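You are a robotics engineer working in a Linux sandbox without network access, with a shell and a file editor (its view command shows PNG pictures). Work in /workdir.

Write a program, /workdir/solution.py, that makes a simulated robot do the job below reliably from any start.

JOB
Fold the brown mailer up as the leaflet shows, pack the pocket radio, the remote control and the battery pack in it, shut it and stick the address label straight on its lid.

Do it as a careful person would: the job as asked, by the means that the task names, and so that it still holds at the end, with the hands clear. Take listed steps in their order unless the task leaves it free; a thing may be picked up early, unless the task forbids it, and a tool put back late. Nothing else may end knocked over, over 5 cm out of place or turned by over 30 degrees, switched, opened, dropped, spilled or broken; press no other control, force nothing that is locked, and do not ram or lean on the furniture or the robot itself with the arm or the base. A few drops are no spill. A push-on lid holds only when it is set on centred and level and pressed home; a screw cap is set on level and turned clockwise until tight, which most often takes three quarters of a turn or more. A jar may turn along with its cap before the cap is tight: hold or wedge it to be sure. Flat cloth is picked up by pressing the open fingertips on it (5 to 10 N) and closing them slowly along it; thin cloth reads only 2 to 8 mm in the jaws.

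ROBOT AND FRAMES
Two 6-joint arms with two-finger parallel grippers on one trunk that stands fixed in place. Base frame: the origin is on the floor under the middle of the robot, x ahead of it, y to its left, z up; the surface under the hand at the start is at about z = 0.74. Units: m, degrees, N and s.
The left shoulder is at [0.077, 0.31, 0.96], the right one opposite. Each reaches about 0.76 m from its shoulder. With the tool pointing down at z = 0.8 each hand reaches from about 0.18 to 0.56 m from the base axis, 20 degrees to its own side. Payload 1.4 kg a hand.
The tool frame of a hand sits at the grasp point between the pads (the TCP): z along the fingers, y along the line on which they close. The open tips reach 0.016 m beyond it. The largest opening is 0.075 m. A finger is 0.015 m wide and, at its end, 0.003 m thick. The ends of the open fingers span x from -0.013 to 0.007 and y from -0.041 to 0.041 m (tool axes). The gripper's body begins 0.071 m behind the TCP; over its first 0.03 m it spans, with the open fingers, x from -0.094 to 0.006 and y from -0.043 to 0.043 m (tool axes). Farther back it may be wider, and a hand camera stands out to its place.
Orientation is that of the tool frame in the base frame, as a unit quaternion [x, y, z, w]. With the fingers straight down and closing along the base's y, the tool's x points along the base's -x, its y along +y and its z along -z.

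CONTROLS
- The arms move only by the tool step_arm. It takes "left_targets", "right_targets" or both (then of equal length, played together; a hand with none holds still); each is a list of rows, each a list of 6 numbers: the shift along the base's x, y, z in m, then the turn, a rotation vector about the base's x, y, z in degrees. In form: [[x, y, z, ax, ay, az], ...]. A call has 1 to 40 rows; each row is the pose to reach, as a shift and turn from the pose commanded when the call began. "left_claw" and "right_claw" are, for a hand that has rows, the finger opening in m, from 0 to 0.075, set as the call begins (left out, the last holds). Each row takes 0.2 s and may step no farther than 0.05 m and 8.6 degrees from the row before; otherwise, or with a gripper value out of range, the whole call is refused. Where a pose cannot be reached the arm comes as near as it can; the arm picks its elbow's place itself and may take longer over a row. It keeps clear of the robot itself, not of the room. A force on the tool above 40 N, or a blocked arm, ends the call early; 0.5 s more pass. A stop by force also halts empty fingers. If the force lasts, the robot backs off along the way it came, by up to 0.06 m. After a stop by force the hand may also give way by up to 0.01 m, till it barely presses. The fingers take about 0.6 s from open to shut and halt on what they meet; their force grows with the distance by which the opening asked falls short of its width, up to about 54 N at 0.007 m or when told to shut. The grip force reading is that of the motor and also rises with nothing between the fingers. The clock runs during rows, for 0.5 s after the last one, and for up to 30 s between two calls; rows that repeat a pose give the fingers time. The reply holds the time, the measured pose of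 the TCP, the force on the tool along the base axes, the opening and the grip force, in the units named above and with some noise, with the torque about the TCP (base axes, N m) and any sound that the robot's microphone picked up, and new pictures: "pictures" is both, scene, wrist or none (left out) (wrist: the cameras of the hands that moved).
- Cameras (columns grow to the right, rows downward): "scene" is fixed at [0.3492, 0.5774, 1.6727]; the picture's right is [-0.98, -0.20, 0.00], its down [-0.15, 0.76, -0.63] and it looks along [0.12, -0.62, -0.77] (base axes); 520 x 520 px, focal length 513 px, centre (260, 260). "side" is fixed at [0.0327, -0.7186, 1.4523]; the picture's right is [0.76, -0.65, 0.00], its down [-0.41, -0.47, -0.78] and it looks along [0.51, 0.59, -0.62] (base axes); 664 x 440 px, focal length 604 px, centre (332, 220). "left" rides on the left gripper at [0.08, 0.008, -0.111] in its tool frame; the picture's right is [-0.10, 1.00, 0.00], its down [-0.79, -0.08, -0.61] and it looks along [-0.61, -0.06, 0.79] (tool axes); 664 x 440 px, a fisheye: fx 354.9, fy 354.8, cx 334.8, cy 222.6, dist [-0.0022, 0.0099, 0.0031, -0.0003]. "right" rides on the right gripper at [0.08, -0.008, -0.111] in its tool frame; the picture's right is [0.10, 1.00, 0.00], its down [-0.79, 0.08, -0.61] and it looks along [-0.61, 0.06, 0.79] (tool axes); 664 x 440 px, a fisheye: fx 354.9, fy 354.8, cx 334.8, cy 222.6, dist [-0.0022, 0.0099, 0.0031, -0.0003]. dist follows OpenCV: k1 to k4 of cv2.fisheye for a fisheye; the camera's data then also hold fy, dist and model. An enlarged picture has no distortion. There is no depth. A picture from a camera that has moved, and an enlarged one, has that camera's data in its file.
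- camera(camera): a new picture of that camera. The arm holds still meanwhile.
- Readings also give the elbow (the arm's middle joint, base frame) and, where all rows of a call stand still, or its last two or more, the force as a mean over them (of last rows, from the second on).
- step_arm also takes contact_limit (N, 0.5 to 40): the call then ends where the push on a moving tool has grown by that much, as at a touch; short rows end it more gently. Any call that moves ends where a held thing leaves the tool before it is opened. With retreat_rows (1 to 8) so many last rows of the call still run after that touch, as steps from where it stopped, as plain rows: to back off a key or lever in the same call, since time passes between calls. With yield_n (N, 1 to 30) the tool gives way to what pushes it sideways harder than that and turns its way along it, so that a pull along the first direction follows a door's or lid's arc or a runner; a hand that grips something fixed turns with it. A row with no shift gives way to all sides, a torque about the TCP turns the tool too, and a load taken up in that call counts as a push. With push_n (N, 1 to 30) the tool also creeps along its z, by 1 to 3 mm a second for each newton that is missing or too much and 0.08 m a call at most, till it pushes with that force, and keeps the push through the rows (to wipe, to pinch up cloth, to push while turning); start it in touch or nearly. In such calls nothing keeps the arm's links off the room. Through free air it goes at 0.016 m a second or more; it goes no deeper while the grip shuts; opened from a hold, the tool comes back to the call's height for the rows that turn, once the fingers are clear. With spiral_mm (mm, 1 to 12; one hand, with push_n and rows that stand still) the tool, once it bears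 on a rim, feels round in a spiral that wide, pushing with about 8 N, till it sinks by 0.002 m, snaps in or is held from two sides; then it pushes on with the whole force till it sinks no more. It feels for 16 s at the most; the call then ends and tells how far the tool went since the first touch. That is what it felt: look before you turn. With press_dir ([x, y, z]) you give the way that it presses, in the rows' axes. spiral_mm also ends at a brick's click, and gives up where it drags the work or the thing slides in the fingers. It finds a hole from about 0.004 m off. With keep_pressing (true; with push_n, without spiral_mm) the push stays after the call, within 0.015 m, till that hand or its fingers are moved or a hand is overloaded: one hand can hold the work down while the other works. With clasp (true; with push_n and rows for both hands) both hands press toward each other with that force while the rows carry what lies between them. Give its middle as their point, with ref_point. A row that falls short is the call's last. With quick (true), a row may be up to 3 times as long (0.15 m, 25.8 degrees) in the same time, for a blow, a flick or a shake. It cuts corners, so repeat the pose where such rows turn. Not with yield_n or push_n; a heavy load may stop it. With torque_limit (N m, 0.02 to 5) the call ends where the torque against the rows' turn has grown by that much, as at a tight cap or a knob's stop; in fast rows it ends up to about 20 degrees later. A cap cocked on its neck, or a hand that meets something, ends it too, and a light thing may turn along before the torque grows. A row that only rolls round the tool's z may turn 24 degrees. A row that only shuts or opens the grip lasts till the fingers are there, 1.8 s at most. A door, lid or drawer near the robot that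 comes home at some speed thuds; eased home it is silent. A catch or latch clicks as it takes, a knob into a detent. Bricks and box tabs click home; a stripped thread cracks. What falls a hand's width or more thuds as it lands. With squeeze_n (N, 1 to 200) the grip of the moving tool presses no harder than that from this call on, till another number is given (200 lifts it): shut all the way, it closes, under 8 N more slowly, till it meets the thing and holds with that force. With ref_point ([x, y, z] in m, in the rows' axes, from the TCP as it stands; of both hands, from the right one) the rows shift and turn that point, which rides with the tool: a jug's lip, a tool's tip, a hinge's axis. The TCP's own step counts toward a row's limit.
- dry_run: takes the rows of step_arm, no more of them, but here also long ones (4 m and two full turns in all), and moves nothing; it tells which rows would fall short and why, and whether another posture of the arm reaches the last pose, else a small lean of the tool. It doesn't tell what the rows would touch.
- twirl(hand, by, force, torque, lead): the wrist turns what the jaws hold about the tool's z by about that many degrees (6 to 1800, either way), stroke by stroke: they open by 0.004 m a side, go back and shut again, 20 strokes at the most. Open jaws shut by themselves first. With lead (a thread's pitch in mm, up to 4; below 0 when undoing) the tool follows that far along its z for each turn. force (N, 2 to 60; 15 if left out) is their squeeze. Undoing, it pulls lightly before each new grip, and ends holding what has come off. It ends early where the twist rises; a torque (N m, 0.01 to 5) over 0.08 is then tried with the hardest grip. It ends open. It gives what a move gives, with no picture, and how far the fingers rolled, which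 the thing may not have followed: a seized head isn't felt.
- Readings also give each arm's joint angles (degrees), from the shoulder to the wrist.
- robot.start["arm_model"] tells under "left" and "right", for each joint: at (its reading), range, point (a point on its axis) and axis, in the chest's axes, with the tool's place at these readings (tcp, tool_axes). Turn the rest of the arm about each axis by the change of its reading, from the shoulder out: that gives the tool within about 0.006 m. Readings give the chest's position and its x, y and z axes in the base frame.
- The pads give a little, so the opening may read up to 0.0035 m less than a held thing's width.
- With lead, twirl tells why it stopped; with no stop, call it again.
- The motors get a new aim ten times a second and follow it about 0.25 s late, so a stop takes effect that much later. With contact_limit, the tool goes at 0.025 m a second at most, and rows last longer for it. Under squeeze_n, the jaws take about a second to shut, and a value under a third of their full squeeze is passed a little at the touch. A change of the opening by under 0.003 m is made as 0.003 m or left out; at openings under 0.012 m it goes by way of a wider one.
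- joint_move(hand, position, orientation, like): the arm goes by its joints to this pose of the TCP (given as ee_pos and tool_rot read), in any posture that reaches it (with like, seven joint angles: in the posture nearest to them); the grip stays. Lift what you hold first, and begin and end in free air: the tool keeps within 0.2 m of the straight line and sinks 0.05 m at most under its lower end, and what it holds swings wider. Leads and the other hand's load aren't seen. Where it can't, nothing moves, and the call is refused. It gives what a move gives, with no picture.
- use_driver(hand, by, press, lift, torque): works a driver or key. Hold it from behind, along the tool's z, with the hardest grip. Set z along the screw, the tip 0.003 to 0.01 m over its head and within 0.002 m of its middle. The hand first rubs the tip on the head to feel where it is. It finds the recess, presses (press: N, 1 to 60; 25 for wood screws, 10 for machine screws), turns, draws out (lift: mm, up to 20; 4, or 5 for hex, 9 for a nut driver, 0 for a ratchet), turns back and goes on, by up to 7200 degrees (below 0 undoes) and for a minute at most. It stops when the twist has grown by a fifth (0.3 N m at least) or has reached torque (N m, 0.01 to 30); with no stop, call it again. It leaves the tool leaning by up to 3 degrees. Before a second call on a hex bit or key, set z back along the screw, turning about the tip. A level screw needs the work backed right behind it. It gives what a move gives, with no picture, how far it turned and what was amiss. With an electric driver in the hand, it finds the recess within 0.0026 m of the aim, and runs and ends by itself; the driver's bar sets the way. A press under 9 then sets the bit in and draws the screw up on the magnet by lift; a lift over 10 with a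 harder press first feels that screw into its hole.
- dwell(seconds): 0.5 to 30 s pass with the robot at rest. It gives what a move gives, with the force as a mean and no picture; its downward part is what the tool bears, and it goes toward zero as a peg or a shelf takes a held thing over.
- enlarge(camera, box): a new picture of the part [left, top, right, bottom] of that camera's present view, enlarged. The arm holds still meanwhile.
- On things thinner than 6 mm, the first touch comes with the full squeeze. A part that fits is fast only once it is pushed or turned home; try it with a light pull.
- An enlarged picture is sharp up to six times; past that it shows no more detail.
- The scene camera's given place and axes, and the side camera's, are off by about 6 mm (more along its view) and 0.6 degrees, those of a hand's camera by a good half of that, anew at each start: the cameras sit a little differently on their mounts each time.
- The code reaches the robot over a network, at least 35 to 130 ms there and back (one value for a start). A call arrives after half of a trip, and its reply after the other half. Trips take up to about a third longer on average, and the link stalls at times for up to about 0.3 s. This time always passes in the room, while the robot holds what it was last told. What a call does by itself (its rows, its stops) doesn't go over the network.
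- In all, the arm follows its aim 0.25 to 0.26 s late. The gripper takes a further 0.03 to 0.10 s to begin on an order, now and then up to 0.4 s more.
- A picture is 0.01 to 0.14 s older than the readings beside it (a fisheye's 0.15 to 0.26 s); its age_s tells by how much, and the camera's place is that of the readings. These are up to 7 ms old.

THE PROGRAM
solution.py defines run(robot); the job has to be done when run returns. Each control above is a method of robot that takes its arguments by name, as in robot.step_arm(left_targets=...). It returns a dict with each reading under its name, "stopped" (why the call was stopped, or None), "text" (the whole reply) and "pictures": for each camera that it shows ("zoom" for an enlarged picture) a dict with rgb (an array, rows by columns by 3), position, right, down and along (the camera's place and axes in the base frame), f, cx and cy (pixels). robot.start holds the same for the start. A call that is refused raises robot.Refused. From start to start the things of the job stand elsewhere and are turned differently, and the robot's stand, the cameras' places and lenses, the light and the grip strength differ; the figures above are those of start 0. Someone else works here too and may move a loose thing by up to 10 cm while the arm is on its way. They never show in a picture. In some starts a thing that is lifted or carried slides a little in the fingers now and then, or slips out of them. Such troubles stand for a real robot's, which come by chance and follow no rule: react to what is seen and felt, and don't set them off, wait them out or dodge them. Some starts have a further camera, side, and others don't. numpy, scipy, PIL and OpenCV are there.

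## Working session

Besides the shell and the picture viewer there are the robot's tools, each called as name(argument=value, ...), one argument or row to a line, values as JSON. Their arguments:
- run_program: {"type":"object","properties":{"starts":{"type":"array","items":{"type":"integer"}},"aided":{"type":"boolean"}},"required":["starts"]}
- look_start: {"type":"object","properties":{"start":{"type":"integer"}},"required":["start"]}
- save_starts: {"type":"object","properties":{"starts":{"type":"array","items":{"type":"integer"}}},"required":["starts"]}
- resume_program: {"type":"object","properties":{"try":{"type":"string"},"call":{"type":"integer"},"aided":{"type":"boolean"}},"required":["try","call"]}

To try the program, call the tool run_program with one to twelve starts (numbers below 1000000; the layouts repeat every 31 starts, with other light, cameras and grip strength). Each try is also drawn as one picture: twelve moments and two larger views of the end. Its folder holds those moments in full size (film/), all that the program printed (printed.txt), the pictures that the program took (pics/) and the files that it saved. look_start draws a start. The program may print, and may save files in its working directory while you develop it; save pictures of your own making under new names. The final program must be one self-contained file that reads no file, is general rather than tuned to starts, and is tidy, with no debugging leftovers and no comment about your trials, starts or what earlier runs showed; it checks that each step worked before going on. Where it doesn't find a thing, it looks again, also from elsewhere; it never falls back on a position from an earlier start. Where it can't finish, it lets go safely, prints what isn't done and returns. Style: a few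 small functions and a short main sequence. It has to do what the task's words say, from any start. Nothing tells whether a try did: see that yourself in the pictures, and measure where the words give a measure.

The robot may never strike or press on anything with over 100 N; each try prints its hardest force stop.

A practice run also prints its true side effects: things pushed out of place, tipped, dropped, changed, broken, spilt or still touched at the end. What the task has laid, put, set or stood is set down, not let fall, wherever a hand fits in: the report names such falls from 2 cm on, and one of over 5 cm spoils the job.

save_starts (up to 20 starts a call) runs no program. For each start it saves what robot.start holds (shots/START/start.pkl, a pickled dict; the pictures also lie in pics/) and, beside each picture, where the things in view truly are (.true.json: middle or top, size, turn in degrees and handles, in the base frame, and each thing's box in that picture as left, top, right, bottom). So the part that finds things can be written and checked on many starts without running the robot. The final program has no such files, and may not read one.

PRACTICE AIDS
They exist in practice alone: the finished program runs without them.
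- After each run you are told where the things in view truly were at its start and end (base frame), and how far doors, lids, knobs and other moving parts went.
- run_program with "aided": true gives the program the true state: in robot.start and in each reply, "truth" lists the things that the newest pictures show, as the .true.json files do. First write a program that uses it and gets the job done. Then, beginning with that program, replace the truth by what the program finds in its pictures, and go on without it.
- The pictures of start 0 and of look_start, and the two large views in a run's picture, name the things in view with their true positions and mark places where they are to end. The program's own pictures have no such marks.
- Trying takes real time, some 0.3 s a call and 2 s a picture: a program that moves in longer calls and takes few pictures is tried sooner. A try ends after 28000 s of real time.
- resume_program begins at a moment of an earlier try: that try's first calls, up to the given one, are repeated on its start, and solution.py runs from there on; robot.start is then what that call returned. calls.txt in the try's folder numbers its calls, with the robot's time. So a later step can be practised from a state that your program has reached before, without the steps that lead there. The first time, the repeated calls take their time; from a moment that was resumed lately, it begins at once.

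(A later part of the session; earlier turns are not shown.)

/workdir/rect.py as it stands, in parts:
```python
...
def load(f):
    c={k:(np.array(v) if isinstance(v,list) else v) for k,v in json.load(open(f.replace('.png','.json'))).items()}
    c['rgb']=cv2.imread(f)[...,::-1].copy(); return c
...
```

```bash
cd /workdir && cat exp/s1.py exp/s2.py exp/e22.py mk
```

```text
def drag(b,c,yaw):
    W=b.W; HL=dict(z=tilt(20,50)); HR=dict(z=tilt(20,130))
    b.go(left=[W((-120,0,120),**HL)],right=[W((120,0,120),**HR)],left_claw=0,right_claw=0)
    b.go(left=[W((-120,0,15),**HL)],right=[W((120,0,15),**HR)])
    b.go(left=[W((-120,0,2),**HL),W((-120,0,2),F=(0,0,-6),**HL)],right=[W((120,0,2),**HR),W((120,0,2),F=(0,0,-6),**HR)],step=.005)
    b.c=np.array([*c,.74]); b.M=rv([0,0,yaw])
    b.go(left=[W((-120,0,2),F=(0,0,-6),**HL)],right=[W((120,0,2),F=(0,0,-6),**HR)],step=.006,hold=1); b.show('left'); b.show('right')
    b.go(left=[W((-120,0,2),**HL),W((-120,0,100),**HL)],right=[W((120,0,2),**HR),W((120,0,100),**HR)])
    b.locate()
def press(b,h,pos,N=20,**H):
    x,y,z=pos
    b.go(**{h:[b.W((x,y,110),**H),b.W((x,y,z+12),**H)],h+'_claw':0})
    b.go(**{h:[b.W(pos,**H),b.W(pos,F=(0,0,-N),**H)]},step=.005)
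def ori(roll,pitch,y):
    """box-frame axes: start straight down with closing axis y, pitch about y's line, then lean along it"""
    R=frame((0,0,-1),y); R=R@rv([roll,0,0])@rv([0,pitch,0]); return dict(z=R[:,2],y=R[:,1])
def peek(b,h,tag='',box=(230,150,430,300),f=(0,0,0)):
    r=b.r.enlarge(camera=h,box=list(box)); o=''
    for t in r.get('truth',[]):
        if 'now' in t and abs(t['now'])>.6: o+=' %s=%.0f'%(''.join(w[:1] if w in('left','right') else w[:2] for w in t['name'].split()[2:]),t['now'])
    p,R=b.pose(h); print(tag,'tip',np.round(b.M.T@((p-b.c)*1e3+R@f),1),'rot',np.round(Rot.from_matrix(b.M.T@R@b.aim[h][1].T@b.M).as_rotvec(degrees=True),1),'F',np.round(b.M.T@b.last[h+'_ft_force']),o)

def tip(b,h,f=(0,0,0)):
    p,R=b.pose(h); return b.M.T@((p-b.c)*1e3+R@f)
def angles(b,cam,box=(130,50,530,350)):
    r=b.r.enlarge(camera=cam,box=list(box))
    return ' '.join('%s=%.0f'%(''.join(w[:1] if w in('left','right') else w[:2] for w in t['name'].split()[2:]),t['now']) for t in r.get('truth',[]) if 'now' in t and abs(t['now'])>.6)
def hold(b,h,xy,N=12,**H):
    x,y=xy
    b.go(**{h:[b.W((x,y,110),**H),b.W((x,y,18),**H)],h+'_claw':0})
    b.go(**{h:[b.W((x,y,1),**H)]},step=.005); z=tip(b,h)[2]
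    b.go(**{h:[b.W((x,y,z),F=(0,0,-N),**H)]}); print('hold',np.round(tip(b,h),1),np.round(b.M.T@b.last[h+'_ft_force']))
def pinch_roll(b,h,hinge,out,L,pitch,sy,N=20,sq=14,top=36,gap=3,share=.5,see=True):
    W=b.W; out=np.array([*out,0.]); ax=np.cross(out,[0,0,1]); f=np.array([0,-sy*37.5,0])
    def H(t,f=f): R=rv(ax*t)@frame((0,0,-1),out*sy)@rv([0,pitch,0]); return dict(z=R[:,2],y=R[:,1],f=f)
    p=np.array([*hinge,0.])+out*(L+gap-75); up=np.array([0,0,1.]); T=-ax*N*share*.075
    b.go(**{h:[W(p+up*50,**H(-2)),W(p+up*16,**H(-2))],h+'_claw':.075})
    b.go(**{h:[W(p+up*2,**H(-2))]},step=.005); z=tip(b,h,f)[2]; p=p+up*z
    b.go(**{h:[W(p,F=(0,0,-N),T=T,**H(-2))]}); o=[round(tip(b,h,f)[2],1),round(tip(b,h,-f)[2],1)]
    r=b.go(**{h:[W(p,F=(0,0,-N),T=T,**H(-2,f*.95))]*2,h+'_claw':(L-14)/1e3},squeeze_n=sq,hold=3); op=r[h+'_opening']*1e3; g=f*op/75; o+=[op]
    p=tip(b,h,g); t0=-2
    for t in sorted({10,top}):
        r=b.go(**{h:[W(p,F=(0,0,-N),T=ax*0,**H(t0,g))]*(t0<0)+[W(p,F=(0,0,-N),T=ax*.2,**H(u,g)) for u in np.linspace(t0,t,int(abs(t-t0)/2)+1)]},step=.004); t0=t
        ok=r[h+'_opening']*1e3>L-10; o+=[t,r[h+'_opening']*1e3,angles(b,h,(180,120,480,330)) if see else '']
        if not ok: break
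    b.go(**{h:[W(p,**H(t,g))],h+'_claw':.075},hold=2)
    b.go(**{h:[W(p+up*25+out*10,**H(t,g)),W(p+up*60+out*10,**H(t/3,g))]}); print((pitch,N,sq,share),*o); return ok
def regrip(b,h,hinge,out,pitch,sy,th,top,N=18,sq=12):
    """wall rests at th; inner finger on the base, roll again"""
    W=b.W; out=np.array([*out,0.]); ax=np.cross(out,[0,0,1]); f=np.array([0,-sy*37.5,0]); up=np.array([0,0,1.])
    def H(t,f=f): R=rv(ax*t)@frame((0,0,-1),out*sy)@rv([0,pitch,0]); return dict(z=R[:,2],y=R[:,1],f=f)
    p=np.array([*hinge,0.])-out*(75-67.5*cd(th)-7)
    b.go(**{h:[W(p+up*70,**H(2)),W(p+up*16,**H(2))],h+'_claw':.075})
    b.go(**{h:[W(p+up*2,**H(2))]},step=.005); p=p+up*tip(b,h,f)[2]
    b.go(**{h:[W(p,F=(0,0,-N),**H(2))]})
    r=b.go(**{h:[W(p,F=(0,0,-N),**H(2,f*.9))]*2,h+'_claw':.05},squeeze_n=sq,hold=3); op=r[h+'_opening']*1e3; g=f*op/75; print('regrip',op,angles(b,h))
    p=tip(b,h,g)
    r=b.go(**{h:[W(p,F=(0,0,-N),T=ax*.25,**H(u,g)) for u in np.linspace(2,top,int(top/3)+1)]},step=.006); print('  ',r[h+'_opening'],angles(b,h))
    b.go(**{h:[W(p,**H(top,g))],h+'_claw':.075},hold=2)
    b.go(**{h:[W(p+up*30+out*5,**H(top/2,g)),W(p+up*70,**H(0,g))]}); print('  rest',angles(b,h))
def rise(b,h,hinge,out,L,pitch,sy,th,end=84,u=6,sq=25,N=4):
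    """wall rests at th: outer pad on its edge, close while following the arc"""
    W=b.W; out=np.array([*out,0.]); ax=np.cross(out,[0,0,1]); up=np.array([0,0,1.]); c=np.array([*hinge,1.3])
    R=rv(-ax*u)@frame((0,0,-1),out*sy)@rv([0,pitch,0]); back=rv(-ax*u)@up; inw=rv(-ax*u)@-out
    low=2+6*abs(sd(pitch)); ov=L*sd(th)+1.3-low
    w=lambda t:max(3,ov/np.tan(np.radians(t+u))+3)
    P=lambda t,g,w_:W(c+L*(out*cd(t)+up*sd(t))-back*ov+inw*(w_/2-g),z=R[:,2],y=R[:,1],F=(0,0,-N*(t>th)))
    w0=min(75,w(th)+12); p,Q,F=P(th,5,w0)
    b.go(**{h:[(p+[0,0,.06],Q,F),(p+[0,0,.015],Q,F)],h+'_claw':w0/1e3}); b.go(**{h:[(p,Q,F)]},step=.005); print('rise',round(ov),round(w0),np.round(tip(b,h,(0,sy*w0/2,0))),angles(b,h))
    r=b.go(**{h:[P(th,0,w(th))],h+'_claw':0},squeeze_n=sq,hold=3); print('  ',r[h+'_opening'],np.round(tip(b,h)),angles(b,h))
    for T in np.array_split(np.arange(th+4,end+1,4),4):
        r=b.go(**{h:[P(t,0,w(t)) for t in T]},step=.006); print('  ',T[-1],r[h+'_opening'],np.round(tip(b,h)),np.round(b.M.T@r[h+'_ft_force']),angles(b,h))
    return R
def overbend(b,h,hinge,out,pitch,sy,th,top,r=18,u=10,N=6):
    W=b.W; out=np.array([*out,0.]); ax=np.cross(out,[0,0,1]); up=np.array([0,0,1.]); c=np.array([*hinge,1.3])
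    def P(t,r=r,F=0,T=0,d=0): R=rv(ax*(t-90))@frame((0,0,-1),out*sy)@rv([0,pitch,0]); return W(c+r*(out*cd(t)+up*sd(t))+out*d,z=R[:,2],y=R[:,1],F=(0,0,-F),T=ax*T)
    t0=90-u; d=67.5*sd(t0-th)/2
    b.go(**{h:[P(t0,75,d=d),P(t0,d=d)],h+'_claw':.07},step=.015)
    r_=b.go(**{h:[P(t0,d=d/2),P(t0),P(t0,F=N)],h+'_claw':0},squeeze_n=60,hold=3); print('over',r_[h+'_opening'],np.round(tip(b,h)),angles(b,h))
    r_=b.go(**{h:[P(t,F=N,T=.3) for t in np.linspace(t0,top,12)]}); print('  ',r_[h+'_opening'],np.round(tip(b,h)),angles(b,h))
    b.go(**{h:[P(t) for t in np.linspace(top,top-36,7)]}); b.go(**{h:[P(top-36)],h+'_claw':.04},hold=2); b.go(**{h:[P(top-36,90)]},step=.015); print('  rest',angles(b,h))
UP=np.array([0,0,1.])
class Wall:
    def __init__(s,b,h,hinge,out,L,pitch,sy,K=.41):
        s.b,s.h,s.L,s.pitch,s.sy,s.K=b,h,L,pitch,sy,K; s.out=np.array([*out,0.]); s.ax=np.cross(s.out,UP); s.c=np.array([*hinge,1.3]); s.o='left' if h=='right' else 'right'
    def d(s,t): return s.out*cd(t)+UP*sd(t)
    def n(s,t): return s.out*sd(t)-UP*cd(t)
    def M(s,t): return s.K*np.radians(.42*t+9.3)
    def H(s,rho,pitch=None): R=rv(s.ax*rho)@frame((0,0,-1),s.out*s.sy)@rv([0,s.pitch if pitch is None else pitch,0]); return dict(z=R[:,2],y=R[:,1])
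    def rise(s,th,u=15,end=75):
        b,h,L,c,d,n=s.b,s.h,s.L,s.c,s.d,s.n; W=b.W
        ov=(L*sd(th)+1.3-6-6*abs(sd(s.pitch)))/cd(u); w=lambda t:max(3,ov/np.tan(np.radians(t+u))+3)
        P=lambda t,g,w_:W(c+L*d(t)-d(90-u)*ov-n(90-u)*(w_/2-g),F=(0,0,-3*(t>th)),**s.H(-u))
        w0=min(75,w(th)+18); p,Q,F=P(th,9,w0); bk=b.M@d(90-u)
        b.go(**{h:[(p+bk*.025+[0,0,.03],Q,F),(p+bk*.02,Q,F)],h+'_claw':w0/1e3}); b.go(**{h:[(p,Q,F)]},step=.005)
        r=b.go(**{h:[P(th,0,w(th))],h+'_claw':0},squeeze_n=25,hold=3)
        r=b.go(**{h:[P(t,0,w(t)) for t in np.arange(th+4,50,4)]},step=.006); print('rise',r[h+'_opening'],np.round(tip(b,h)),angles(b,h))
        r=b.go(**{h:[P(t,0,w(t)) for t in np.arange(52,end+1,4)],h+'_claw':0},squeeze_n=200,step=.006,hold=2); print('  ',r[h+'_opening'],np.round(tip(b,h)),angles(b,h))
        s.r=min(L-8,(tip(b,h)[2]-1.3)/sd(end))
    def push(s,t0,top=170,rr=52,pitch=None,w=34,k0=1):
        b,h,L,c,d,n,o=s.b,s.h,s.L,s.c,s.d,s.n,s.o; W=b.W; f=(0,s.sy*w/2,0)
        push=lambda t:-n(t)*s.M(t)/(rr/1e3)
        O=lambda t,rho,k=1:W(c+rr*d(t)+n(t)*(1.3+max(0,(L-rr)*sd(90+rho-t))),f=f,F=push(t)*k,**s.H(rho,pitch))
        p,Q,F=b.aim[o]; A=lambda t,k=1:(p,Q,F+np.r_[b.M@(-push(t)*k*[1,1,0]*.6),0,0,0])
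        r=b.go(**{h:[O(t0,0)],o:[A(t0)],h+'_claw':w/1e3},hold=1); print('open',np.round(tip(b,h,f)),angles(b,h))
        for T in (np.arange(t0+5,121,6),np.arange(122,top+1,6)):
            r=b.go(**{h:[O(t,0) for t in T],o:[A(t) for t in T]},hold=1); print(T[-1],np.round(tip(b,h,f)),np.round(tip(b,o)),np.round(r[h+'_ft_force']),angles(b,h))
        T=np.linspace(top,76,16); k=lambda t:max(0,(t-88)/(top-88))
        r=b.go(**{h:[O(t,0,k(t)) for t in T],o:[A(t,k(t)) for t in T]})
        b.go(**{h:[W(c+rr*d(76)+UP*50,f=f,**s.H(0,pitch))]}); print('rest',angles(b,h))
def unhold(b,h,dz=.06):
    p,Q,F=b.aim[h]; b.go(**{h:[(p,Q,F*0),(p+[0,0,dz],Q,F*0)]})
def grab_front(b,h,X=45,th=81,to=88,r=32,pitch=-35,N=6):
    s=-1 if h=='left' else 1; w=Wall(b,h,(s*X,-54),(0,-1),67.5,pitch,s); W=b.W
    P=lambda t,r,F=0:W(w.c+r*w.d(t),F=(0,0,-F),**w.H(t-90))
    b.go(**{h:[P(th,105),P(th,r)],h+'_claw':.035},step=.02); b.go(**{h:[P(th,r)],h+'_claw':0},squeeze_n=200,hold=3)
    r_=b.go(**{h:[P(to,r,N)]},hold=1); print('grab',r_[h+'_opening'],np.round(tip(b,h)),angles(b,h)); return w
def front_ear(b,h,th,e0,gaps,z=34,pitch=-35):
    s=-1 if h=='left' else 1; w=Wall(b,h,(s*95,-54),(0,-1),67.5,pitch,s); W=b.W; H=w.H(th-90); X=np.array([s,0,0.]); I=-w.n(th)
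    def P(x,y,op,z=z): return W(w.c+w.d(th)*z+X*x+I*y,f=(0,-s*op/2,0),**H)
    arc=lambda e:(30*cd(e)+13*sd(e),30*sd(e)-9*cd(e))
    b.go(**{h:[P(*arc(e0-30),60,100),P(*arc(e0-30),60)],h+'_claw':.06})
    b.go(**{h:[P(*arc(e),60) for e in np.arange(e0-15,121,15)]+[P(-16,30,60)]},step=.012); print('ear',np.round(tip(b,h)),angles(b,h))
    for g in gaps:
        r=b.go(**{h:[P(-16,g-2,g)],h+'_claw':g/1e3},hold=3,squeeze_n=25); print(' ',g,r[h+'_opening'],angles(b,h))
        b.go(**{h:[P(-16,30,60),P(16,34,60)],h+'_claw':.06},step=.012,hold=1); print('  rest',angles(b,h))
        if g!=gaps[-1]: b.go(**{h:[P(-16,30,60)]},step=.012)
    b.go(**{h:[P(16,34,60,100)]})
def ear_push(b,h,sy,th,e0,e1,z=34,pitch=-35,rr=30):
    s=-1 if h=='left' else 1; w=Wall(b,h,(s*95,sy*54),(0,sy),67.5,pitch,-s*sy); W=b.W; H=w.H(th-90); X=np.array([s,0,0.]); I=-w.n(th)
    arc=lambda e:(rr*cd(e)+13*sd(e),rr*sd(e)-9*cd(e))
    P=lambda e,z=z,F=0:W(w.c+w.d(th)*z+X*arc(e)[0]+I*arc(e)[1],F=F*(I*cd(e)-X*sd(e)),**H)
    b.go(**{h:[P(e0-30,100),P(e0-30)],h+'_claw':0})
    b.go(**{h:[P(e,F=2) for e in np.linspace(e0-15,e1,12)]},step=.012,hold=1); print('ear',np.round(tip(b,h)),angles(b,h))
    b.go(**{h:[P(e) for e in np.linspace(e1,65,6)]+[P(60,100)]},step=.012); print('  rest',angles(b,h))
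def side_wall(b,h,pitch=-20,Y=0,rr=43,lift=50,sq=8):
    s=-1 if h=='left' else 1; o='left' if h=='right' else 'right'; W=b.W
    def H(lean): R=rv([0,s*lean,0])@frame((0,0,-1),(-1,0,0))@rv([0,pitch,0]); return dict(z=R[:,2],y=R[:,1])
    def P(x,z,lean,w=0,F=(0,0)): return W((s*x,Y,z),f=(0,s*w/2,0),F=(s*F[0],0,F[1]),**H(lean))
    d=lambda t:np.array([cd(t),sd(t)]); n=lambda t:np.array([sd(t),-cd(t)])
    pt=lambda a,be:np.array([98.3,1.3])+68*d(a)+6.8*d(a+be/2)+rr*d(a+be)+n(a+be)*2
    p,Q,F=b.aim[o]; b.go(**{o:[(p+[0,0,lift/1e3],Q,F*0)],h:[P(275,110,20),P(265,40,40)],h+'_claw':0})
    b.go(**{h:[P(245,14,40),P(218,14,40)]},step=.015); print('under',np.round(tip(b,h)),angles(b,h))
    b.go(**{o:[(p,Q,F*0),(p,Q,F)],h:[P(*pt(10,0),40),P(*pt(20,4),40)]},step=.01); print('hook',np.round(tip(b,h)),angles(b,h))
    b.go(**{h:[P(*pt(a,be),40-a/6,F=-1.5*n(a+be)) for a,be in ((30,8),(40,12),(50,17),(60,22),(70,28),(80,35),(88,45))]},step=.015); print('up',np.round(tip(b,h)),angles(b,h))
    b.go(**{h:[P(*pt(88,45),25,70,F=-1.5*n(133))],h+'_claw':.07},step=.012,hold=1)
    b.go(**{h:[P(*pt(90,be),25,70,F=-2*n(80+be)) for be in (55,65,75,85,95,105)]},step=.012); print('over',np.round(tip(b,h,(0,s*35,0))),angles(b,h))
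    for B in ((110,120,130),(140,150,160),(170,180,180)):
        way=[]
        for be in B:
            x,z=pt(90,be); lean=min(25,.35*(180-be)); way.append(P(x,z,lean,(99.6-x)/cd(lean),F=(0,-3)))
        r=b.go(**{h:way,h+'_claw':0},squeeze_n=sq,step=.006,hold=2); print(B[-1],r[h+'_opening'],np.round(tip(b,h)),angles(b,h))
    r=b.go(**{h:way[-1:],h+'_claw':0},squeeze_n=40,hold=4); print('sq',r[h+'_opening'],np.round(tip(b,h)),angles(b,h))
    b.go(**{h:[P(95,pt(90,180)[1],0)],h+'_claw':.04},hold=2); b.go(**{h:[P(95,110,0)]}); print('rest',angles(b,h))
def allang(b,tag=''):
    D={}
    for c in ('side','scene'):
        for t in zoom(b,c,b.P(0,40,40),.2).get('truth',[]):
            if 'now' in t and abs(t['now'])>1.5: D[''.join(w[:1] if w in('left','right') else w[:2] for w in t['name'].split()[2:])]=round(t['now'])
            elif t['name']=='brown mailer': D['M']=(*map(int,np.round(b.M.T@(t['centre']-b.c)*1e3)),t['yaw'],t['tilt'])
    print(tag,' '.join(f'{k}={v}' for k,v in D.items()))
def back_ear(b,h,th,top=143,rr=37,z=27,wait=8):
    s=-1 if h=='left' else 1; d=np.array([0,cd(th),sd(th)]); I=np.array([0,-sd(th),cd(th)]); X=np.array([s,0,0.])
    def P(e,off=6,r=rr,F=0,up=0):
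        be=np.interp(e,[0,40,80,110,140],[175,165,135,118,108]); n=I*cd(e)-X*sd(e)
        return b.W(np.array([s*95,54,1.3+up])+d*z+(X*cd(e)+I*sd(e))*r-n*off,z=tilt(55,90+s*(be-90)),y=(-1,0,0),F=F*n)
    b.go(**{h:[P(0,20,110,up=60),P(0,20,85,up=10),P(0,20)],h+'_claw':0}); print('behind',np.round(tip(b,h)),angles(b,h))
    b.go(**{h:[P(e,F=2.5) for e in range(0,81,10)]},step=.012); print('ear',np.round(tip(b,h)),angles(b,h))
    b.go(**{h:[P(e,4,F=4) for e in np.linspace(90,top,6)]},step=.012,hold=wait); print('ear',np.round(tip(b,h)),angles(b,h)); allang(b)
    b.go(**{h:[P(e) for e in np.linspace(top,65,6)]+[P(60,20,60,up=30)]},step=.012); allang(b,'rest')
def sw(b,cam,side):
    r=b.r.enlarge(camera=cam,box=[60,20,600,400]); D={t['name'][13:]:t['now'] for t in r.get('truth',[]) if 'now' in t}
    A=[D.get(k) for k in (side+' outer wall',side+' wall top',side+' inner wall',side+' front ear',side+' back ear','front wall','back wall')]
    if None in A[:3]: return A
    o,t,i=np.cumsum(A[:3]); return A,round(98.3+68*cd(o)+6.8*cd(t)+69.3*cd(i),1).item(),round(1.3+68*sd(o)+6.8*sd(t)+69.3*sd(i),1).item()
def side_wall(b,h,pitch=-25,Y=0,rr=43,lift=60,sq=8):
    s=-1 if h=='left' else 1; o='left' if h=='right' else 'right'; W=b.W
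    def H(lean): R=rv([0,s*lean,0])@frame((0,0,-1),(-1,0,0))@rv([0,pitch,0]); return dict(z=R[:,2],y=R[:,1])
    def P(x,z,lean,w=0,F=(0,0)): return W((s*x,Y,z),f=(0,s*w/2,0),F=(s*F[0],0,F[1]),**H(lean))
    d=lambda t:np.array([cd(t),sd(t)]); n=lambda t:np.array([sd(t),-cd(t)])
    pt=lambda a,be:np.array([98.3,1.3])+68*d(a)+6.8*d(a+be/2)+rr*d(a+be)+n(a+be)*2
    p,Q,F=b.aim[o]; b.go(**{o:[(p+[0,0,lift/1e3],Q,F*0)],h:[P(275,110,30),P(275,50,45)],h+'_claw':0}); allang(b,'lifted')
    b.go(**{h:[P(250,28,45),P(212,28,45)]},step=.015); print('under',np.round(tip(b,h)),*sw(b,h,h))
    b.go(**{o:[(p,Q,F*0),(p,Q,F)],h:[P(*pt(14,0),45),P(*pt(20,4),42)]},step=.01); print('hook',np.round(tip(b,h)),*sw(b,h,h))
    b.go(**{h:[P(*pt(a,be),40-a/6,F=-1.5*n(a+be)) for a,be in ((30,8),(40,12),(50,17),(60,22),(70,28),(80,35),(88,45))]},step=.015); print('up',np.round(tip(b,h)),*sw(b,h,h))
    b.go(**{h:[P(*pt(88,45),25,70,F=-1.5*n(133))],h+'_claw':.07},step=.012,hold=1)
    b.go(**{h:[P(*pt(90,be),25,70,F=-2*n(80+be)) for be in (55,65,75,85,95,105)]},step=.012); print('over',np.round(tip(b,h,(0,s*35,0))),*sw(b,h,h))
    for B in ((110,120,130),(140,150,160),(170,180,180)):
        way=[]
        for be in B:
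            x,z=pt(90,be); lean=min(25,.35*(180-be)); way.append(P(x,z,lean,(99.6-x)/cd(lean),F=(0,-3)))
        r=b.go(**{h:way,h+'_claw':0},squeeze_n=sq,step=.006,hold=2); print(B[-1],r[h+'_opening'],np.round(tip(b,h)),*sw(b,h,h))
    return P
def side_wall(b,h,G,pitch=-28,Y=-15,lift=55,sq=8):
    s=-1 if h=='left' else 1; o='left' if h=='right' else 'right'; W=b.W
    def H(lean): R=rv([0,s*lean,0])@frame((0,0,-1),(-1,0,0))@rv([0,pitch,0]); return dict(z=R[:,2],y=R[:,1])
    def P(x,z,lean,w=0,F=(0,0),Y=Y): return W((s*x,Y,z),f=(0,s*w/2,0),F=(s*F[0],0,F[1]),**H(lean))
    show=lambda tag,w=0:print(tag,b.last[h+'_opening'],np.round(tip(b,h,(0,s*w/2,0))),*sw(b,h,h))
    p,Q,F=G(74,8); b.go(**{o:[(p,Q,F*0),(p+[0,0,lift/1e3],Q,F*0)],h:[P(275,110,30),P(270,50,50,Y=-32)],h+'_claw':0})
    b.go(**{h:[P(250,25,50,Y=-32),P(215,18,50,Y=-32)]},step=.015); show('under')
    b.go(**{o:[(p,Q,F*0),(p,Q,F)],h:[P(213,32,50,Y=-25),P(205,55,50)]},step=.01); show('hook')
    b.go(**{h:[P(182,85,50),P(140,92,50,F=(-1.5,0))]},step=.015); show('65')
    b.go(**{h:[P(102,92,50,F=(-2,0))]},step=.012); show('90')
    b.go(**{h:[P(102,92,50,70,F=(-2,0))],o:[G(90,10)],h+'_claw':.07},step=.012,hold=1); show('open',70)
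    b.go(**{h:[P(101,38,50,-70,F=(-4,0))]},step=.012); show('in',70)
    b.go(**{h:[P(101,35,l,-70,F=(-2,-2)) for l in (40,30,20)]},step=.012); show('turn',70)
    r=b.go(**{h:[P(101,z,l,-w,F=(0,-3)) for z,l,w in ((34,15,55),(32,10,40),(30,5,25),(28,0,10))],h+'_claw':0},squeeze_n=sq,step=.005,hold=3); show('shut')
    return P
def SP(b,h,pitch=-28,Y=-15):
    s=-1 if h=='left' else 1
    def P(x,z,lean,w=0,F=(0,0),Y=Y):
        R=rv([0,s*lean,0])@frame((0,0,-1),(-1,0,0))@rv([0,pitch,0]); return b.W((s*x,Y,z),f=(0,s*w/2,0),F=(s*F[0],0,F[1]),z=R[:,2],y=R[:,1])
    return P,lambda tag,w=0:print(tag,b.last[h+'_opening'],np.round(tip(b,h,(0,s*w/2,0))),*sw(b,h,h))
def outer_up(b,h,G,lift=50):
    o='left' if h=='right' else 'right'; P,show=SP(b,h)
    p,Q,F=G(76,8); b.go(**{o:[(p,Q,F*0),(p+[0,0,lift/1e3],Q,F*0)],h:[P(275,120,30),P(270,55,50,Y=-25)],h+'_claw':0})
    b.go(**{h:[P(250,27,50,Y=-25),P(215,20,50,Y=-25)]},step=.015); show('under')
    b.go(**{o:[(p,Q,F*0),(p,Q,F)],h:[P(213,32,50,Y=-20),P(205,55,50)]},step=.01)
    b.go(**{h:[P(182,85,50),P(140,92,50,F=(-1.5,0)),P(100,85,50,F=(-2,0))]},step=.015,hold=12); show('90')
    b.go(**{h:[P(140,90,50),P(190,70,50),P(235,110,45),P(220,170,35)]},step=.02); show('rest')
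def holder(b,h,X,r=30,pitch=-35):
    s=-1 if h=='left' else 1; w=Wall(b,h,(X,-54),(0,-1),67.5,pitch,s)
    return lambda t,F:b.W(w.c+r*w.d(t),F=(0,0,-F),T=w.ax*w.K*np.radians(t-80),**w.H(t-90))
def letgo(b,h,up=.08,w=.03):
    p,Q,F=b.aim[h]; b.go(**{h:[(p,Q,F*0)],h+'_claw':w},hold=2); b.go(**{h:[(p+[0,0,up],Q,F*0)]})
def ear_holder(b,h,a=33,hh=38):
    s=-1 if h=='left' else 1
    def E(th,F=0,out=0,X=97):
        d=np.array([0,cd(th),sd(th)]); I=np.array([0,-sd(th),cd(th)]); R=frame((0,0,-1),(-1,0,0))@rv([0,39-th,0])
        return b.W(np.array([s*X,54,1.3])+d*hh+I*a-R[:,2]*out,z=R[:,2],y=R[:,1],F=(0,0,-F))
    return E
def roll(b,h,mid=None,sq=8):
    P,show=SP(b,h)
    b.go(**{h:[P(225,165,35),P(232,105,45),P(190,72,50)],h+'_claw':0})
    b.go(**{h:[P(140,95,50,F=(-1.5,0)),P(102,105,50,F=(-2,0))]},step=.012); show('90')
    b.go(**{h:[P(102,105,50,70,F=(-2,0))],h+'_claw':.07},**(mid or {}),step=.012,hold=1); show('open',70)
    def A(be,F=2):
        x,z=92+45*cd(90+be),70+45*sd(90+be); l=np.interp(be,[50,90,120,150,180],[50,35,22,10,0]); x=min(x,89); w=min(70,(100-x)/cd(l)); return P(x,z,l,w,F=(-F*cd(be),-F*sd(be)-1))
    b.go(**{h:[P(80,104,50,70,F=(-2,0)),A(55)]},step=.012); show('in',70)
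    b.go(**{h:[A(70),A(85),A(100)],h+'_claw':.06},step=.012); show('turn',60)
    for B in ((110,120,130),(140,150,160),(170,180,180)):
        r=b.go(**{h:[A(x,0) for x in B],h+'_claw':0},squeeze_n=sq,step=.006,hold=2); show(B[-1])
    return P,show
FROM='058'
def run(robot):
    b=start14(robot); W=b.W; E=ear_holder(b,'right')
    b.go(right=[E(45,out=130,X=101),E(45,out=50,X=101),E(45,X=101)],right_claw=.03); b.go(right=[E(45,X=99)],right_claw=0,squeeze_n=200,hold=3); print(b.last['right_opening'],tip(b,'right'))
    b.go(right=[E(t,(t-45)/2.5) for t in range(50,81,5)],hold=2); print(tip(b,'right')); allang(b)
    letgo(b,'left',.11); b.go(left=[W((-200,-20,180),z=tilt(35,0),y=(0,1,0)),W((-225,-15,170),z=tilt(35,20),y=(-1,0,0))]); b.locate(); allang(b)
    P,show=roll(b,'left',dict(right=[E(90,18,X=96)])); allang(b)
    b.go(left=[P(96,22,0,F=(0,-15))],hold=2); show('press'); allang(b)
#!/bin/bash
cd /workdir; cat exp/lib1.py exp/s1.py exp/s2.py exp/$1.py > solution.py; python3 dry.py $2 2>&1 | tail -4 | cut -c1-250
```

View /workdir/start0/pics/000_scene.png

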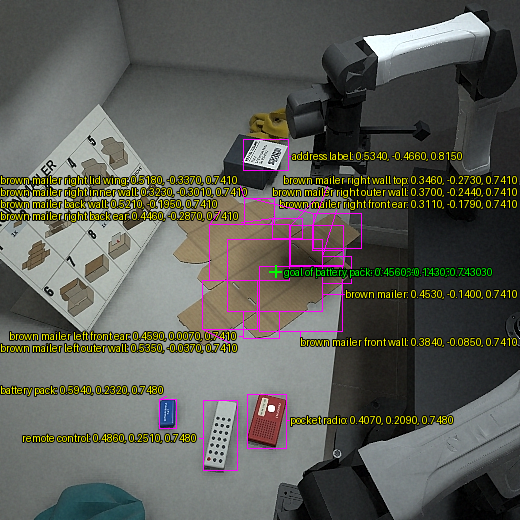

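```bash
cd /workdir && ls runs/060_start14 runs/060_start14/film runs/060_start14/pics | tr '\n' ' '; tail -8 runs/060_start14/calls.txt | cut -c1-200; cat runs/060_start14/printed.txt; cat shots/14/pics/*side*.true.json | python3 -c "
import json,sys
d=json.load(sys.stdin)
for t in (d if isinstance(d,list) else d.get('things',d)): print(t)
"
```

```text
runs/060_start14: calls.txt film film.png pics printed.txt solution.py state.pkl  runs/060_start14/film: 00_178s.png 01_189s.png 02_189s.png 03_200s.png 04_212s.png 05_224s.png 06_224s.png 07_239s.png 08_252s.png 09_266s.png 10_266s.png 11_275s.png  runs/060_start14/pics: 219_zoom.json 219_zoom.png 223_zoom.json 223_zoom.png 224_zoom.json 224_zoom.png 229_zoom.json 229_zoom.png 230_zoom.json 230_zoom.png 231_zoom.json 231_zoom.png 232_zoom.json 232_zoom.png 235_zoom.json 235_zoom.png 237_zoom.json 237_zoom.png 240_zoom.json 240_zoom.png 242_zoom.json 242_zoom.png 244_zoom.json 244_zoom.png 246_zoom.json 246_zoom.png 248_zoom.json 248_zoom.png 249_zoom.json 249_zoom.png 250_zoom.json 250_zoom.png 252_zoom.json 252_zoom.png 253_zoom.json 253_zoom.png 254_zoom.json 254_zoom.png 206 272.5 s step_arm
207 272.6 s enlarge
208 272.6 s enlarge
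209 272.7 s enlarge
210 274.5 s step_arm
211 274.5 s enlarge
212 274.6 s enlarge
213 274.7 s enlarge
0.002 [94.5662 55.193  52.6403]
[94.5042 24.4838 39.5315]
 M=(-2, 4, 1, -88.0, 0) rbaea=89 rouwa=44 rfrea=85 frwa=80 lfrea=86 louwa=44 bawa=83
 M=(0, 0, 2, -88.0, 0) rbaea=89 rouwa=44 rfrea=85 bawa=83 frwa=78 li=6
90 0.0 [-98. -17. 108.] [89.7, 2.9, 2.1, 89.4, None, None, None] 92.7 145.2
open 0.0703 [-99. -18. 105.] [89.2, 4.5, 4.0, 89.3, 89.4, None, None] 89.5 144.8
in 0.0703 [-58. -15.  90.] [90.6, 54.8, 11.7, 91.8, 93.2, None, None] 28.2 100.1
turn 0.0602 [-51. -14.  61.] [90.3, 70.7, 36.8, 93.8, 89.9, None, None] 25.5 50.3
130 0.0395 [-81. -12.  34.] [89.0, 73.9, 65.9, 91.1, 89.3, None, None] 47.3 19.1
160 0.0143 [-92. -12.  27.] [89.5, 69.8, 103.4, 89.6, 89.4, None, None] 83.7 3.0
180 0.0106 [-94. -11.  27.] [90.0, 66.7, 111.0, 90.4, 89.6, None, None] 89.3 2.7
 M=(0, 0, 1, -88.0, 0) lfrea=90 linwa=111 louwa=90 rbaea=89 lwato=66 rouwa=44 rfrea=85 lbaea=90
press 0.0084 [-96. -12.  23.] [90.2, 64.1, 115.7, 89.8, 89.7, None, None] 91.9 2.9
 M=(0, 0, 1, -88.0, 0) lfrea=90 linwa=116 louwa=90 rbaea=89 lwato=64 rouwa=44 rfrea=84 lbaea=90
{'name': 'brown mailer', 'centre': [0.376, -0.081, 0.741], 'size': [0.196, 0.108, 0.003], 'yaw': -82.0, 'tilt': 0, 'foot_top_z': [0.74, 0.743], 'box': [308, 230, 381, 312]}
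{'name': 'pocket radio', 'centre': [0.334, 0.216, 0.748], 'size': [0.09, 0.054, 0.016], 'yaw': -82.0, 'tilt': 0, 'foot_top_z': [0.74, 0.756], 'box': [274, 364, 317, 414]}
{'name': 'brown mailer inside', 'top': [0.38, -0.08, 0.743], 'size': [0.152, 0.081], 'yaw': -82.0}
{'name': 'remote control', 'centre': [0.462, 0.275, 0.748], 'size': [0.124, 0.038, 0.016], 'yaw': -116.0, 'tilt': 0, 'foot_top_z': [0.74, 0.755], 'box': [190, 360, 256, 414]}
{'name': 'battery pack', 'centre': [0.545, 0.192, 0.748], 'size': [0.052, 0.03, 0.016], 'yaw': -96.0, 'tilt': 0, 'foot_top_z': [0.74, 0.755], 'box': [202, 320, 228, 346]}
{'name': 'address label', 'centre': [0.449, -0.428, 0.815], 'size': [0.1, 0.091, 0.0], 'yaw': -71.0, 'tilt': 0, 'foot_top_z': [0.814, 0.816], 'box': [389, 132, 400, 146]}
{'name': 'brown mailer front wall', 'centre': [0.289, -0.093, 0.741], 'moves': 'turns', 'axis': [-0.13, 0.99, 0.0], 'pivot': [0.322, -0.088, 0.741], 'now': 0.0, 'shut_open': [90.0, 0.0], 'box': [356, 244, 408, 321]}
{'name': 'brown mailer right front ear', 'centre': [0.306, -0.21, 0.741], 'handles': [[0.312, -0.228, 0.741]], 'moves': 'turns', 'axis': [-0.99, -0.13, 0.0], 'pivot': [0.3, -0.187, 0.741], 'now': -0.0, 'shut_open': [90.0, 0.0], 'box': [382, 229, 409, 251]}
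{'name': 'brown mailer right outer wall', 'centre': [0.393, -0.212, 0.741], 'moves': 'turns', 'axis': [-0.99, -0.13, 0.0], 'pivot': [0.389, -0.178, 0.741], 'now': -0.0, 'shut_open': [90.0, 0.0], 'box': [339, 210, 389, 242]}
{'name': 'brown mailer left front ear', 'centre': [0.274, 0.025, 0.741], 'handles': [[0.275, 0.044, 0.741]], 'moves': 'turns', 'axis': [0.99, 0.13, 0.0], 'pivot': [0.275, 0.001, 0.741], 'now': -0.0, 'shut_open': [90.0, 0.0], 'box': [350, 311, 385, 338]}
{'name': 'brown mailer right wall top', 'centre': [0.398, -0.249, 0.741], 'moves': 'turns', 'axis': [-0.99, -0.13, 0.0], 'pivot': [0.398, -0.246, 0.741], 'now': 0.0, 'shut_open': [90.0, 0.0], 'box': [349, 208, 388, 221]}
{'name': 'brown mailer back wall', 'centre': [0.463, -0.069, 0.741], 'moves': 'turns', 'axis': [0.13, -0.99, 0.0], 'pivot': [0.429, -0.074, 0.741], 'now': -0.0, 'shut_open': [90.0, 0.0], 'box': [281, 223, 338, 296]}
{'name': 'brown mailer left outer wall', 'centre': [0.358, 0.05, 0.741], 'moves': 'turns', 'axis': [0.99, 0.13, 0.0], 'pivot': [0.362, 0.016, 0.741], 'now': -0.0, 'shut_open': [90.0, 0.0], 'box': [296, 297, 355, 340]}
{'name': 'brown mailer right back ear', 'centre': [0.477, -0.187, 0.741], 'handles': [[0.476, -0.205, 0.741]], 'moves': 'turns', 'axis': [-0.99, -0.13, 0.0], 'pivot': [0.476, -0.163, 0.741], 'now': 0.0, 'shut_open': [90.0, 0.0], 'box': [313, 211, 343, 231]}
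{'name': 'brown mailer right inner wall', 'centre': [0.403, -0.286, 0.741], 'handles': [[0.407, -0.311, 0.741]], 'moves': 'turns', 'axis': [-0.99, -0.13, 0.0], 'pivot': [0.399, -0.252, 0.741], 'now': 0.0, 'shut_open': [90.0, 0.0], 'box': [350, 196, 394, 219]}
{'name': 'brown mailer left wall top', 'centre': [0.353, 0.087, 0.741], 'moves': 'turns', 'axis': [0.99, 0.13, 0.0], 'pivot': [0.353, 0.084, 0.741], 'now': 0.0, 'shut_open': [90.0, 0.0], 'box': [297, 324, 343, 342]}
```

```bash
cd /workdir && cat exp/e10.py; for r in 037 038 039 040 041 042 043; do echo == $r; cat runs/${r}_start14/printed.txt | cut -c1-170; tail -1 runs/${r}_start14/calls.txt; done
```

```text
FROM='039'
def ang(b,cam):
    r=b.r.enlarge(camera=cam,box=[130,50,530,350]); D={t['name'][13:]:t['now'] for t in r.get('truth',[]) if 'now' in t}
    A=[D.get(k) for k in ('right outer wall','right wall top','right inner wall','right front ear','front wall')]
    if None in A[:3]: return A
    o,t,i=np.cumsum(A[:3]); return A,round(98.3+68*cd(o)+6.8*cd(t)+69.3*cd(i),1),round(1.3+68*sd(o)+6.8*sd(t)+69.3*sd(i),1)
def run(robot):
    b=start14(robot); W=b.W; h='right'; o='left'; s=1
    def H(p): R=frame((0,0,-1),(-1,0,0))@rv([0,p,0]); return dict(z=R[:,2],y=R[:,1])
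    def go(tag,**k):
        r=b.go(**k); print(tag,r[h+'_opening'],r[h+'_gripper_force'],np.round(tip(b,h)),np.round(r[h+'_ft_force']),*ang(b,h)); return r
    r=go('loose',right=[W((94,22,26),**H(-40))],right_claw=.016,hold=3); print([k for k in r])
    w=Wall(b,o,(-45,-54),(0,-1),67.5,-35,-1); b.go(left=[b.aim[o]],left_claw=0,squeeze_n=200,hold=3)
    go('front',left=[W(w.c+30*w.d(93),F=(0,0,-8),**w.H(3))],hold=3)
    for w in (.0115,.0105,.0095,.0085):
        go(w,right=[W((95,22,25),**H(-40))],right_claw=.018,hold=2)
        go(w,right=[W((95,22,25),**H(-40))],right_claw=w,squeeze_n=200,hold=4)
        go(' p',right=[W((95,22,19),F=(0,0,-20),**H(-40))],hold=2)
    go(w,right=[W((95,22,25),**H(-40))],right_claw=.018,hold=2)
    go('sq3',right=[W((95,22,25),**H(-40))],right_claw=0,squeeze_n=3,hold=8)
    r=go(' p',right=[W((95,22,19),F=(0,0,-22),**H(-40))],hold=2); print(r['text'][-300:])
== 037
up [ 73.  -2. 106.] rinwa=13 rwato=22 frwa=80 lfrea=-28 rouwa=93 rfrea=108 rbaea=1
open rinwa=12 rwato=27 frwa=80 lfrea=-28 rouwa=92 rfrea=105 rbaea=1
over [51. -1. 63.] rwato=76 rouwa=92 rinwa=29 rfrea=99 frwa=80 lfrea=-28 rbaea=1
130 0.028 [86. -1. 34.] rouwa=89 rinwa=78 rwato=76 rfrea=89 frwa=80 lfrea=-28 rbaea=1
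160 0.014 [92. -1. 29.] rinwa=100 rouwa=89 rwato=73 rfrea=89 frwa=81 lfrea=-28 rbaea=1
180 0.009 [95. -2. 26.] rinwa=111 rouwa=90 rfrea=90 rwato=69 frwa=81 lfrea=-28 rbaea=1
sq 0.0087 [95. -2. 26.] rinwa=111 rouwa=90 rfrea=90 rwato=69 frwa=81 lfrea=-28 rbaea=1
rest rinwa=61 frwa=81 lfrea=-28 rwato=42 rfrea=81 rouwa=50 rbaea=1
 >  M[0 0 2]/-80/0 rinwa=61 frwa=81 lfrea=-28 rwato=42 rfrea=81 rouwa=50 rbaea=1
100 131.1 s enlarge
== 038
drag 0.0092 [96. -2. 20.] [-1. -1. 13.] rouwa=90 rinwa=112 rfrea=90 rwato=68 frwa=81 lfrea=-28 rbaea=1 []
lean 0.0157 [97. -1. 19.] [-2. -5. 12.] rouwa=90 rinwa=112 rfrea=90 rwato=68 frwa=81 lfrea=-28 rbaea=1 []
STOP stopped in row 4 (right hand): the held thing left the tool; the commanded pose is now the measured one
lean0 0.0087 [96. -3. 17.] [0. 1. 0.] rouwa=90 rinwa=116 rfrea=90 rwato=64 frwa=81 lfrea=-28 rbaea=1 []
front 0.0087 [97. -2. 21.] [ 1.  0. -2.] rouwa=90 rinwa=115 rfrea=90 rwato=65 frwa=89 lfrea=-28 rbaea=1 []
drag 0.0087 [95. -4. 16.] [-2.  0. 13.] rouwa=90 rinwa=114 rfrea=90 rwato=66 frwa=89 lfrea=-28 rbaea=1 bawa=1 []
sq 0.0084 [95. -3. 18.] [ 2.  1. -0.] rouwa=90 rinwa=114 rfrea=90 rwato=66 frwa=89 lfrea=-28 rbaea=1 bawa=1 []
open 0.0406 [94.  0. 26.] [ 1. -1. -1.] rouwa=89 rinwa=99 rfrea=89 rwato=61 frwa=89 lfrea=-28 rbaea=1 bawa=1 []
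107 138.0 s enlarge
== 039
loose 0.0134 [94. -1. 27.] [-1.  0.  1.] rinwa=108 rouwa=90 rfrea=90 rwato=67 frwa=81 lfrea=-28 rbaea=1 []
pitch 0.0134 [93. 12. 23.] [1. 1. 1.] rouwa=90 rinwa=110 rfrea=90 rwato=66 frwa=81 lfrea=-28 rbaea=1 []
sq 0.0087 [95. 14. 24.] [ 0.  0. -0.] rouwa=90 rinwa=115 rfrea=90 rwato=65 lfrea=-28 frwa=81 rbaea=1 []
20 0.0087 [94. 17. 21.] [-5. -2. 11.] rouwa=90 rinwa=115 rfrea=90 rwato=65 lfrea=-28 frwa=81 rbaea=1 []
14 0.0087 [92. 22. 20.] [-6. -3. 20.] rouwa=90 rinwa=114 rfrea=90 rwato=65 lfrea=-28 frwa=81 rbaea=1 []
10 0.0087 [93. 22. 17.] [-8. -4. 25.] rouwa=90 rinwa=114 rfrea=90 rwato=66 lfrea=-28 frwa=81 rbaea=1 []
8 0.0087 [93. 19. 12.] [-8. -3. 33.] rouwa=90 rinwa=113 rfrea=90 rwato=67 lfrea=-28 frwa=81 rbaea=1 []
open 0.0398 [93. 21. 25.] [ 1. -0. -2.] rinwa=89 rouwa=88 lfrea=-28 rfrea=89 rwato=63 frwa=81 rbaea=1 []
 >  M[12  7  6]/-76/1 rinwa=89 rouwa=88 lfrea=-28 rfrea=89 rwato=63 frwa=81 rbaea=1
110 139.3 s enlarge
== 040
loose 0.0199 [91. 24. 23.] [-2. -1.  0.] rinwa=107 rouwa=90 rfrea=89 rwato=62 lfrea=-28 frwa=81 rbaea=1 []
press 0.0199 [91. 20. 16.] [-1. -0. 13.] rinwa=98 rouwa=89 rfrea=89 rwato=73 lfrea=-28 frwa=81 rbaea=1 []
0.016 0.0162 [91. 21. 16.] [ 0.  0. 11.] rouwa=90 rinwa=103 rfrea=89 rwato=70 lfrea=-28 frwa=81 rbaea=1 []
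0.012 0.0134 [92. 21. 16.] [-3. -0. 14.] rouwa=90 rinwa=106 rfrea=90 rwato=70 lfrea=-28 frwa=81 rbaea=1 []
0 0.0087 [93. 21. 16.] [-1. -1. 13.] rouwa=90 rinwa=110 rfrea=90 rwato=70 lfrea=-28 frwa=82 rbaea=1 []
123 143.7 s enlarge
== 041
loose 0.0157 [94. 18. 24.] [0. 0. 1.] [89.7, 62.4, 110.6, 89.5, 80.9] []
front 0.016 [97. 18. 24.] [-1. -1.  2.] [89.7, 64.3, 109.0, 89.5, 91.3] []
press 0.0157 [97. 14. 14.] [-2.  0. 18.] [89.6, 70.5, 103.8, 89.5, 91.2] []
0.012 0.0143 [97. 14. 14.] [-2. -2. 20.] [89.7, 70.6, 104.6, 89.5, 91.2] []
0 0.0143 [97. 14. 15.] [-3. -2. 18.] [89.7, 70.5, 104.7, 89.5, 91.2] []
hard 0.0143 [98.  8.  8.] [-2. -1. 30.] [89.7, 70.6, 104.8, 89.5, 91.2] []
hardsq 0.0087 [100.   9.   8.] [-2. -2. 32.] [90.1, 67.9, 112.1, 89.6, 91.3] []
lean 0.0087 [97. 11. 10.] [ -4. -10.  31.] [90.1, 68.2, 111.9, 89.6, 91.3] []
lean 0.0087 [104.   9.   9.] [-3.  7. 29.] [90.0, 68.1, 112.0, 89.5, 91.3] []
117 149.5 s enlarge
== 042
loose 0.0157 0.7 [94. 18. 24.] [0. 0. 1.] [89.7, 62.4, 110.7, 89.5, 80.9] 84.0 3.7
['stopped', 'text', 'time_s', 'left_ee_pos', 'left_tool_rot', 'left_ft_force', 'left_mean force', 'left_wrist_torque', 'left_opening', 'left_gripper_force', 'left_joint a
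front 0.016 1.3 [97. 19. 24.] [-0. -1.  2.] [89.7, 64.3, 109.0, 89.5, 91.3] 84.1 3.5
0.0115 0.0162 1.0 [99. 20. 23.] [-1.  1.  2.] [89.7, 64.6, 108.4, 89.5, 91.3] 83.7 3.5
0.0115 0.0118 1.2 [100.  20.  23.] [-2. -1.  1.] [90.0, 65.9, 111.7, 89.5, 91.3] 89.2 2.8
 p 0.0115 0.3 [100.  12.  12.] [-1. -0. 26.] [89.8, 69.6, 108.5, 89.5, 91.2] 89.6 2.4
0.0105 0.0176 1.2 [98. 18. 23.] [-1.  0. -1.] [89.5, 66.4, 104.5, 89.5, 91.2] 81.1 3.7
0.0105 0.0109 0.8 [100.  18.  23.] [-0.  1.  0.] [90.0, 66.7, 111.8, 89.5, 91.2] 90.2 2.7
 p 0.0109 1.2 [99. 10. 12.] [-3. -2. 28.] [89.9, 69.4, 109.4, 89.5, 91.2] 90.5 2.4
0.0095 0.0182 1.4 [97. 18. 24.] [-0. -0. -3.] [89.5, 66.5, 104.5, 89.5, 91.3] 81.2 3.7
0.0095 0.0098 1.5 [100.  18.  23.] [ 1. -0. -1.] [90.1, 67.3, 112.2, 89.6, 91.2] 91.4 2.6
 p 0.0098 1.6 [100.  11.  12.] [-1.  0. 27.] [89.9, 70.2, 109.4, 89.5, 91.2] 91.4 2.3
0.0085 0.0182 1.3 [97. 19. 22.] [-0. -0. -3.] [89.6, 66.8, 104.5, 89.5, 91.3] 81.6 3.6
0.0085 0.0092 6.6 [101.  19.  22.] [-0. -1.  0.] [90.1, 67.3, 112.6, 89.6, 91.2] 91.9 2.6
 p 0.0092 6.5 [100.  13.  12.] [ 0. -1. 26.] [90.0, 69.6, 110.4, 89.5, 91.2] 91.9 2.4
0.0085 0.0185 1.7 [97. 20. 22.] [-1. -0. -0.] [89.5, 66.6, 104.4, 89.5, 91.3] 81.2 3.7
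sq3 0.0092 7.1 [100.  20.  22.] [ 0. -1.  0.] [90.1, 66.9, 113.0, 89.6, 91.2] 91.9 2.7
 p 0.0095 4.0 [100.  12.   9.] [ 1. -2. 27.] [90.0, 69.6, 110.4, 89.5, 91.2] 91.9 2.4
per_force: 4.0
right_joint angles: [24.0, 24.7, 0.0, 140.9, -24.6, 98.3, 7.3]
right_elbow: [0.1791, -0.247, 1.2001]
right joints allow a turn about the tool's z of: [110.0, -130.0]
chest position: [-0.0004, 0.0002, 0.9601]
chest axes: [[1.0, 0.0, 0.0004], [0.0, 1.0, -0.0001], [-0.0004, 0.0001, 1.0]]
133 166.5 s enlarge
== 043
rise 0.0087 [ 59. -83.  44.] frwa=44 bawa=1
   0.0022 [ 57. -63.  57.] frwa=71
deep 0.0 [ 60. -60.  26.]
 M=(0, 0, 2, -80.0, 0) frwa=26
drag M=(-36, 81, 2, -80.0, 0) frwa=26
hold [-51.4 129.9   3. ] [-1.  1. 15.]
[ 77.  71. 112.]
90 M=(-36, 82, 2, -80.0, 0) frwa=26
[ 76. 112.  89.]
120 M=(-36, 81, 2, -80.0, 0) frwa=26
[ 71. 148.  57.] [-4.2, 1.0, 0.4]
145 M=(-36, 81, 2, -80.0, 0) frwa=26
back M=(-36, 81, 2, -80.0, 0) frwa=26
56 86.1 s enlarge
```

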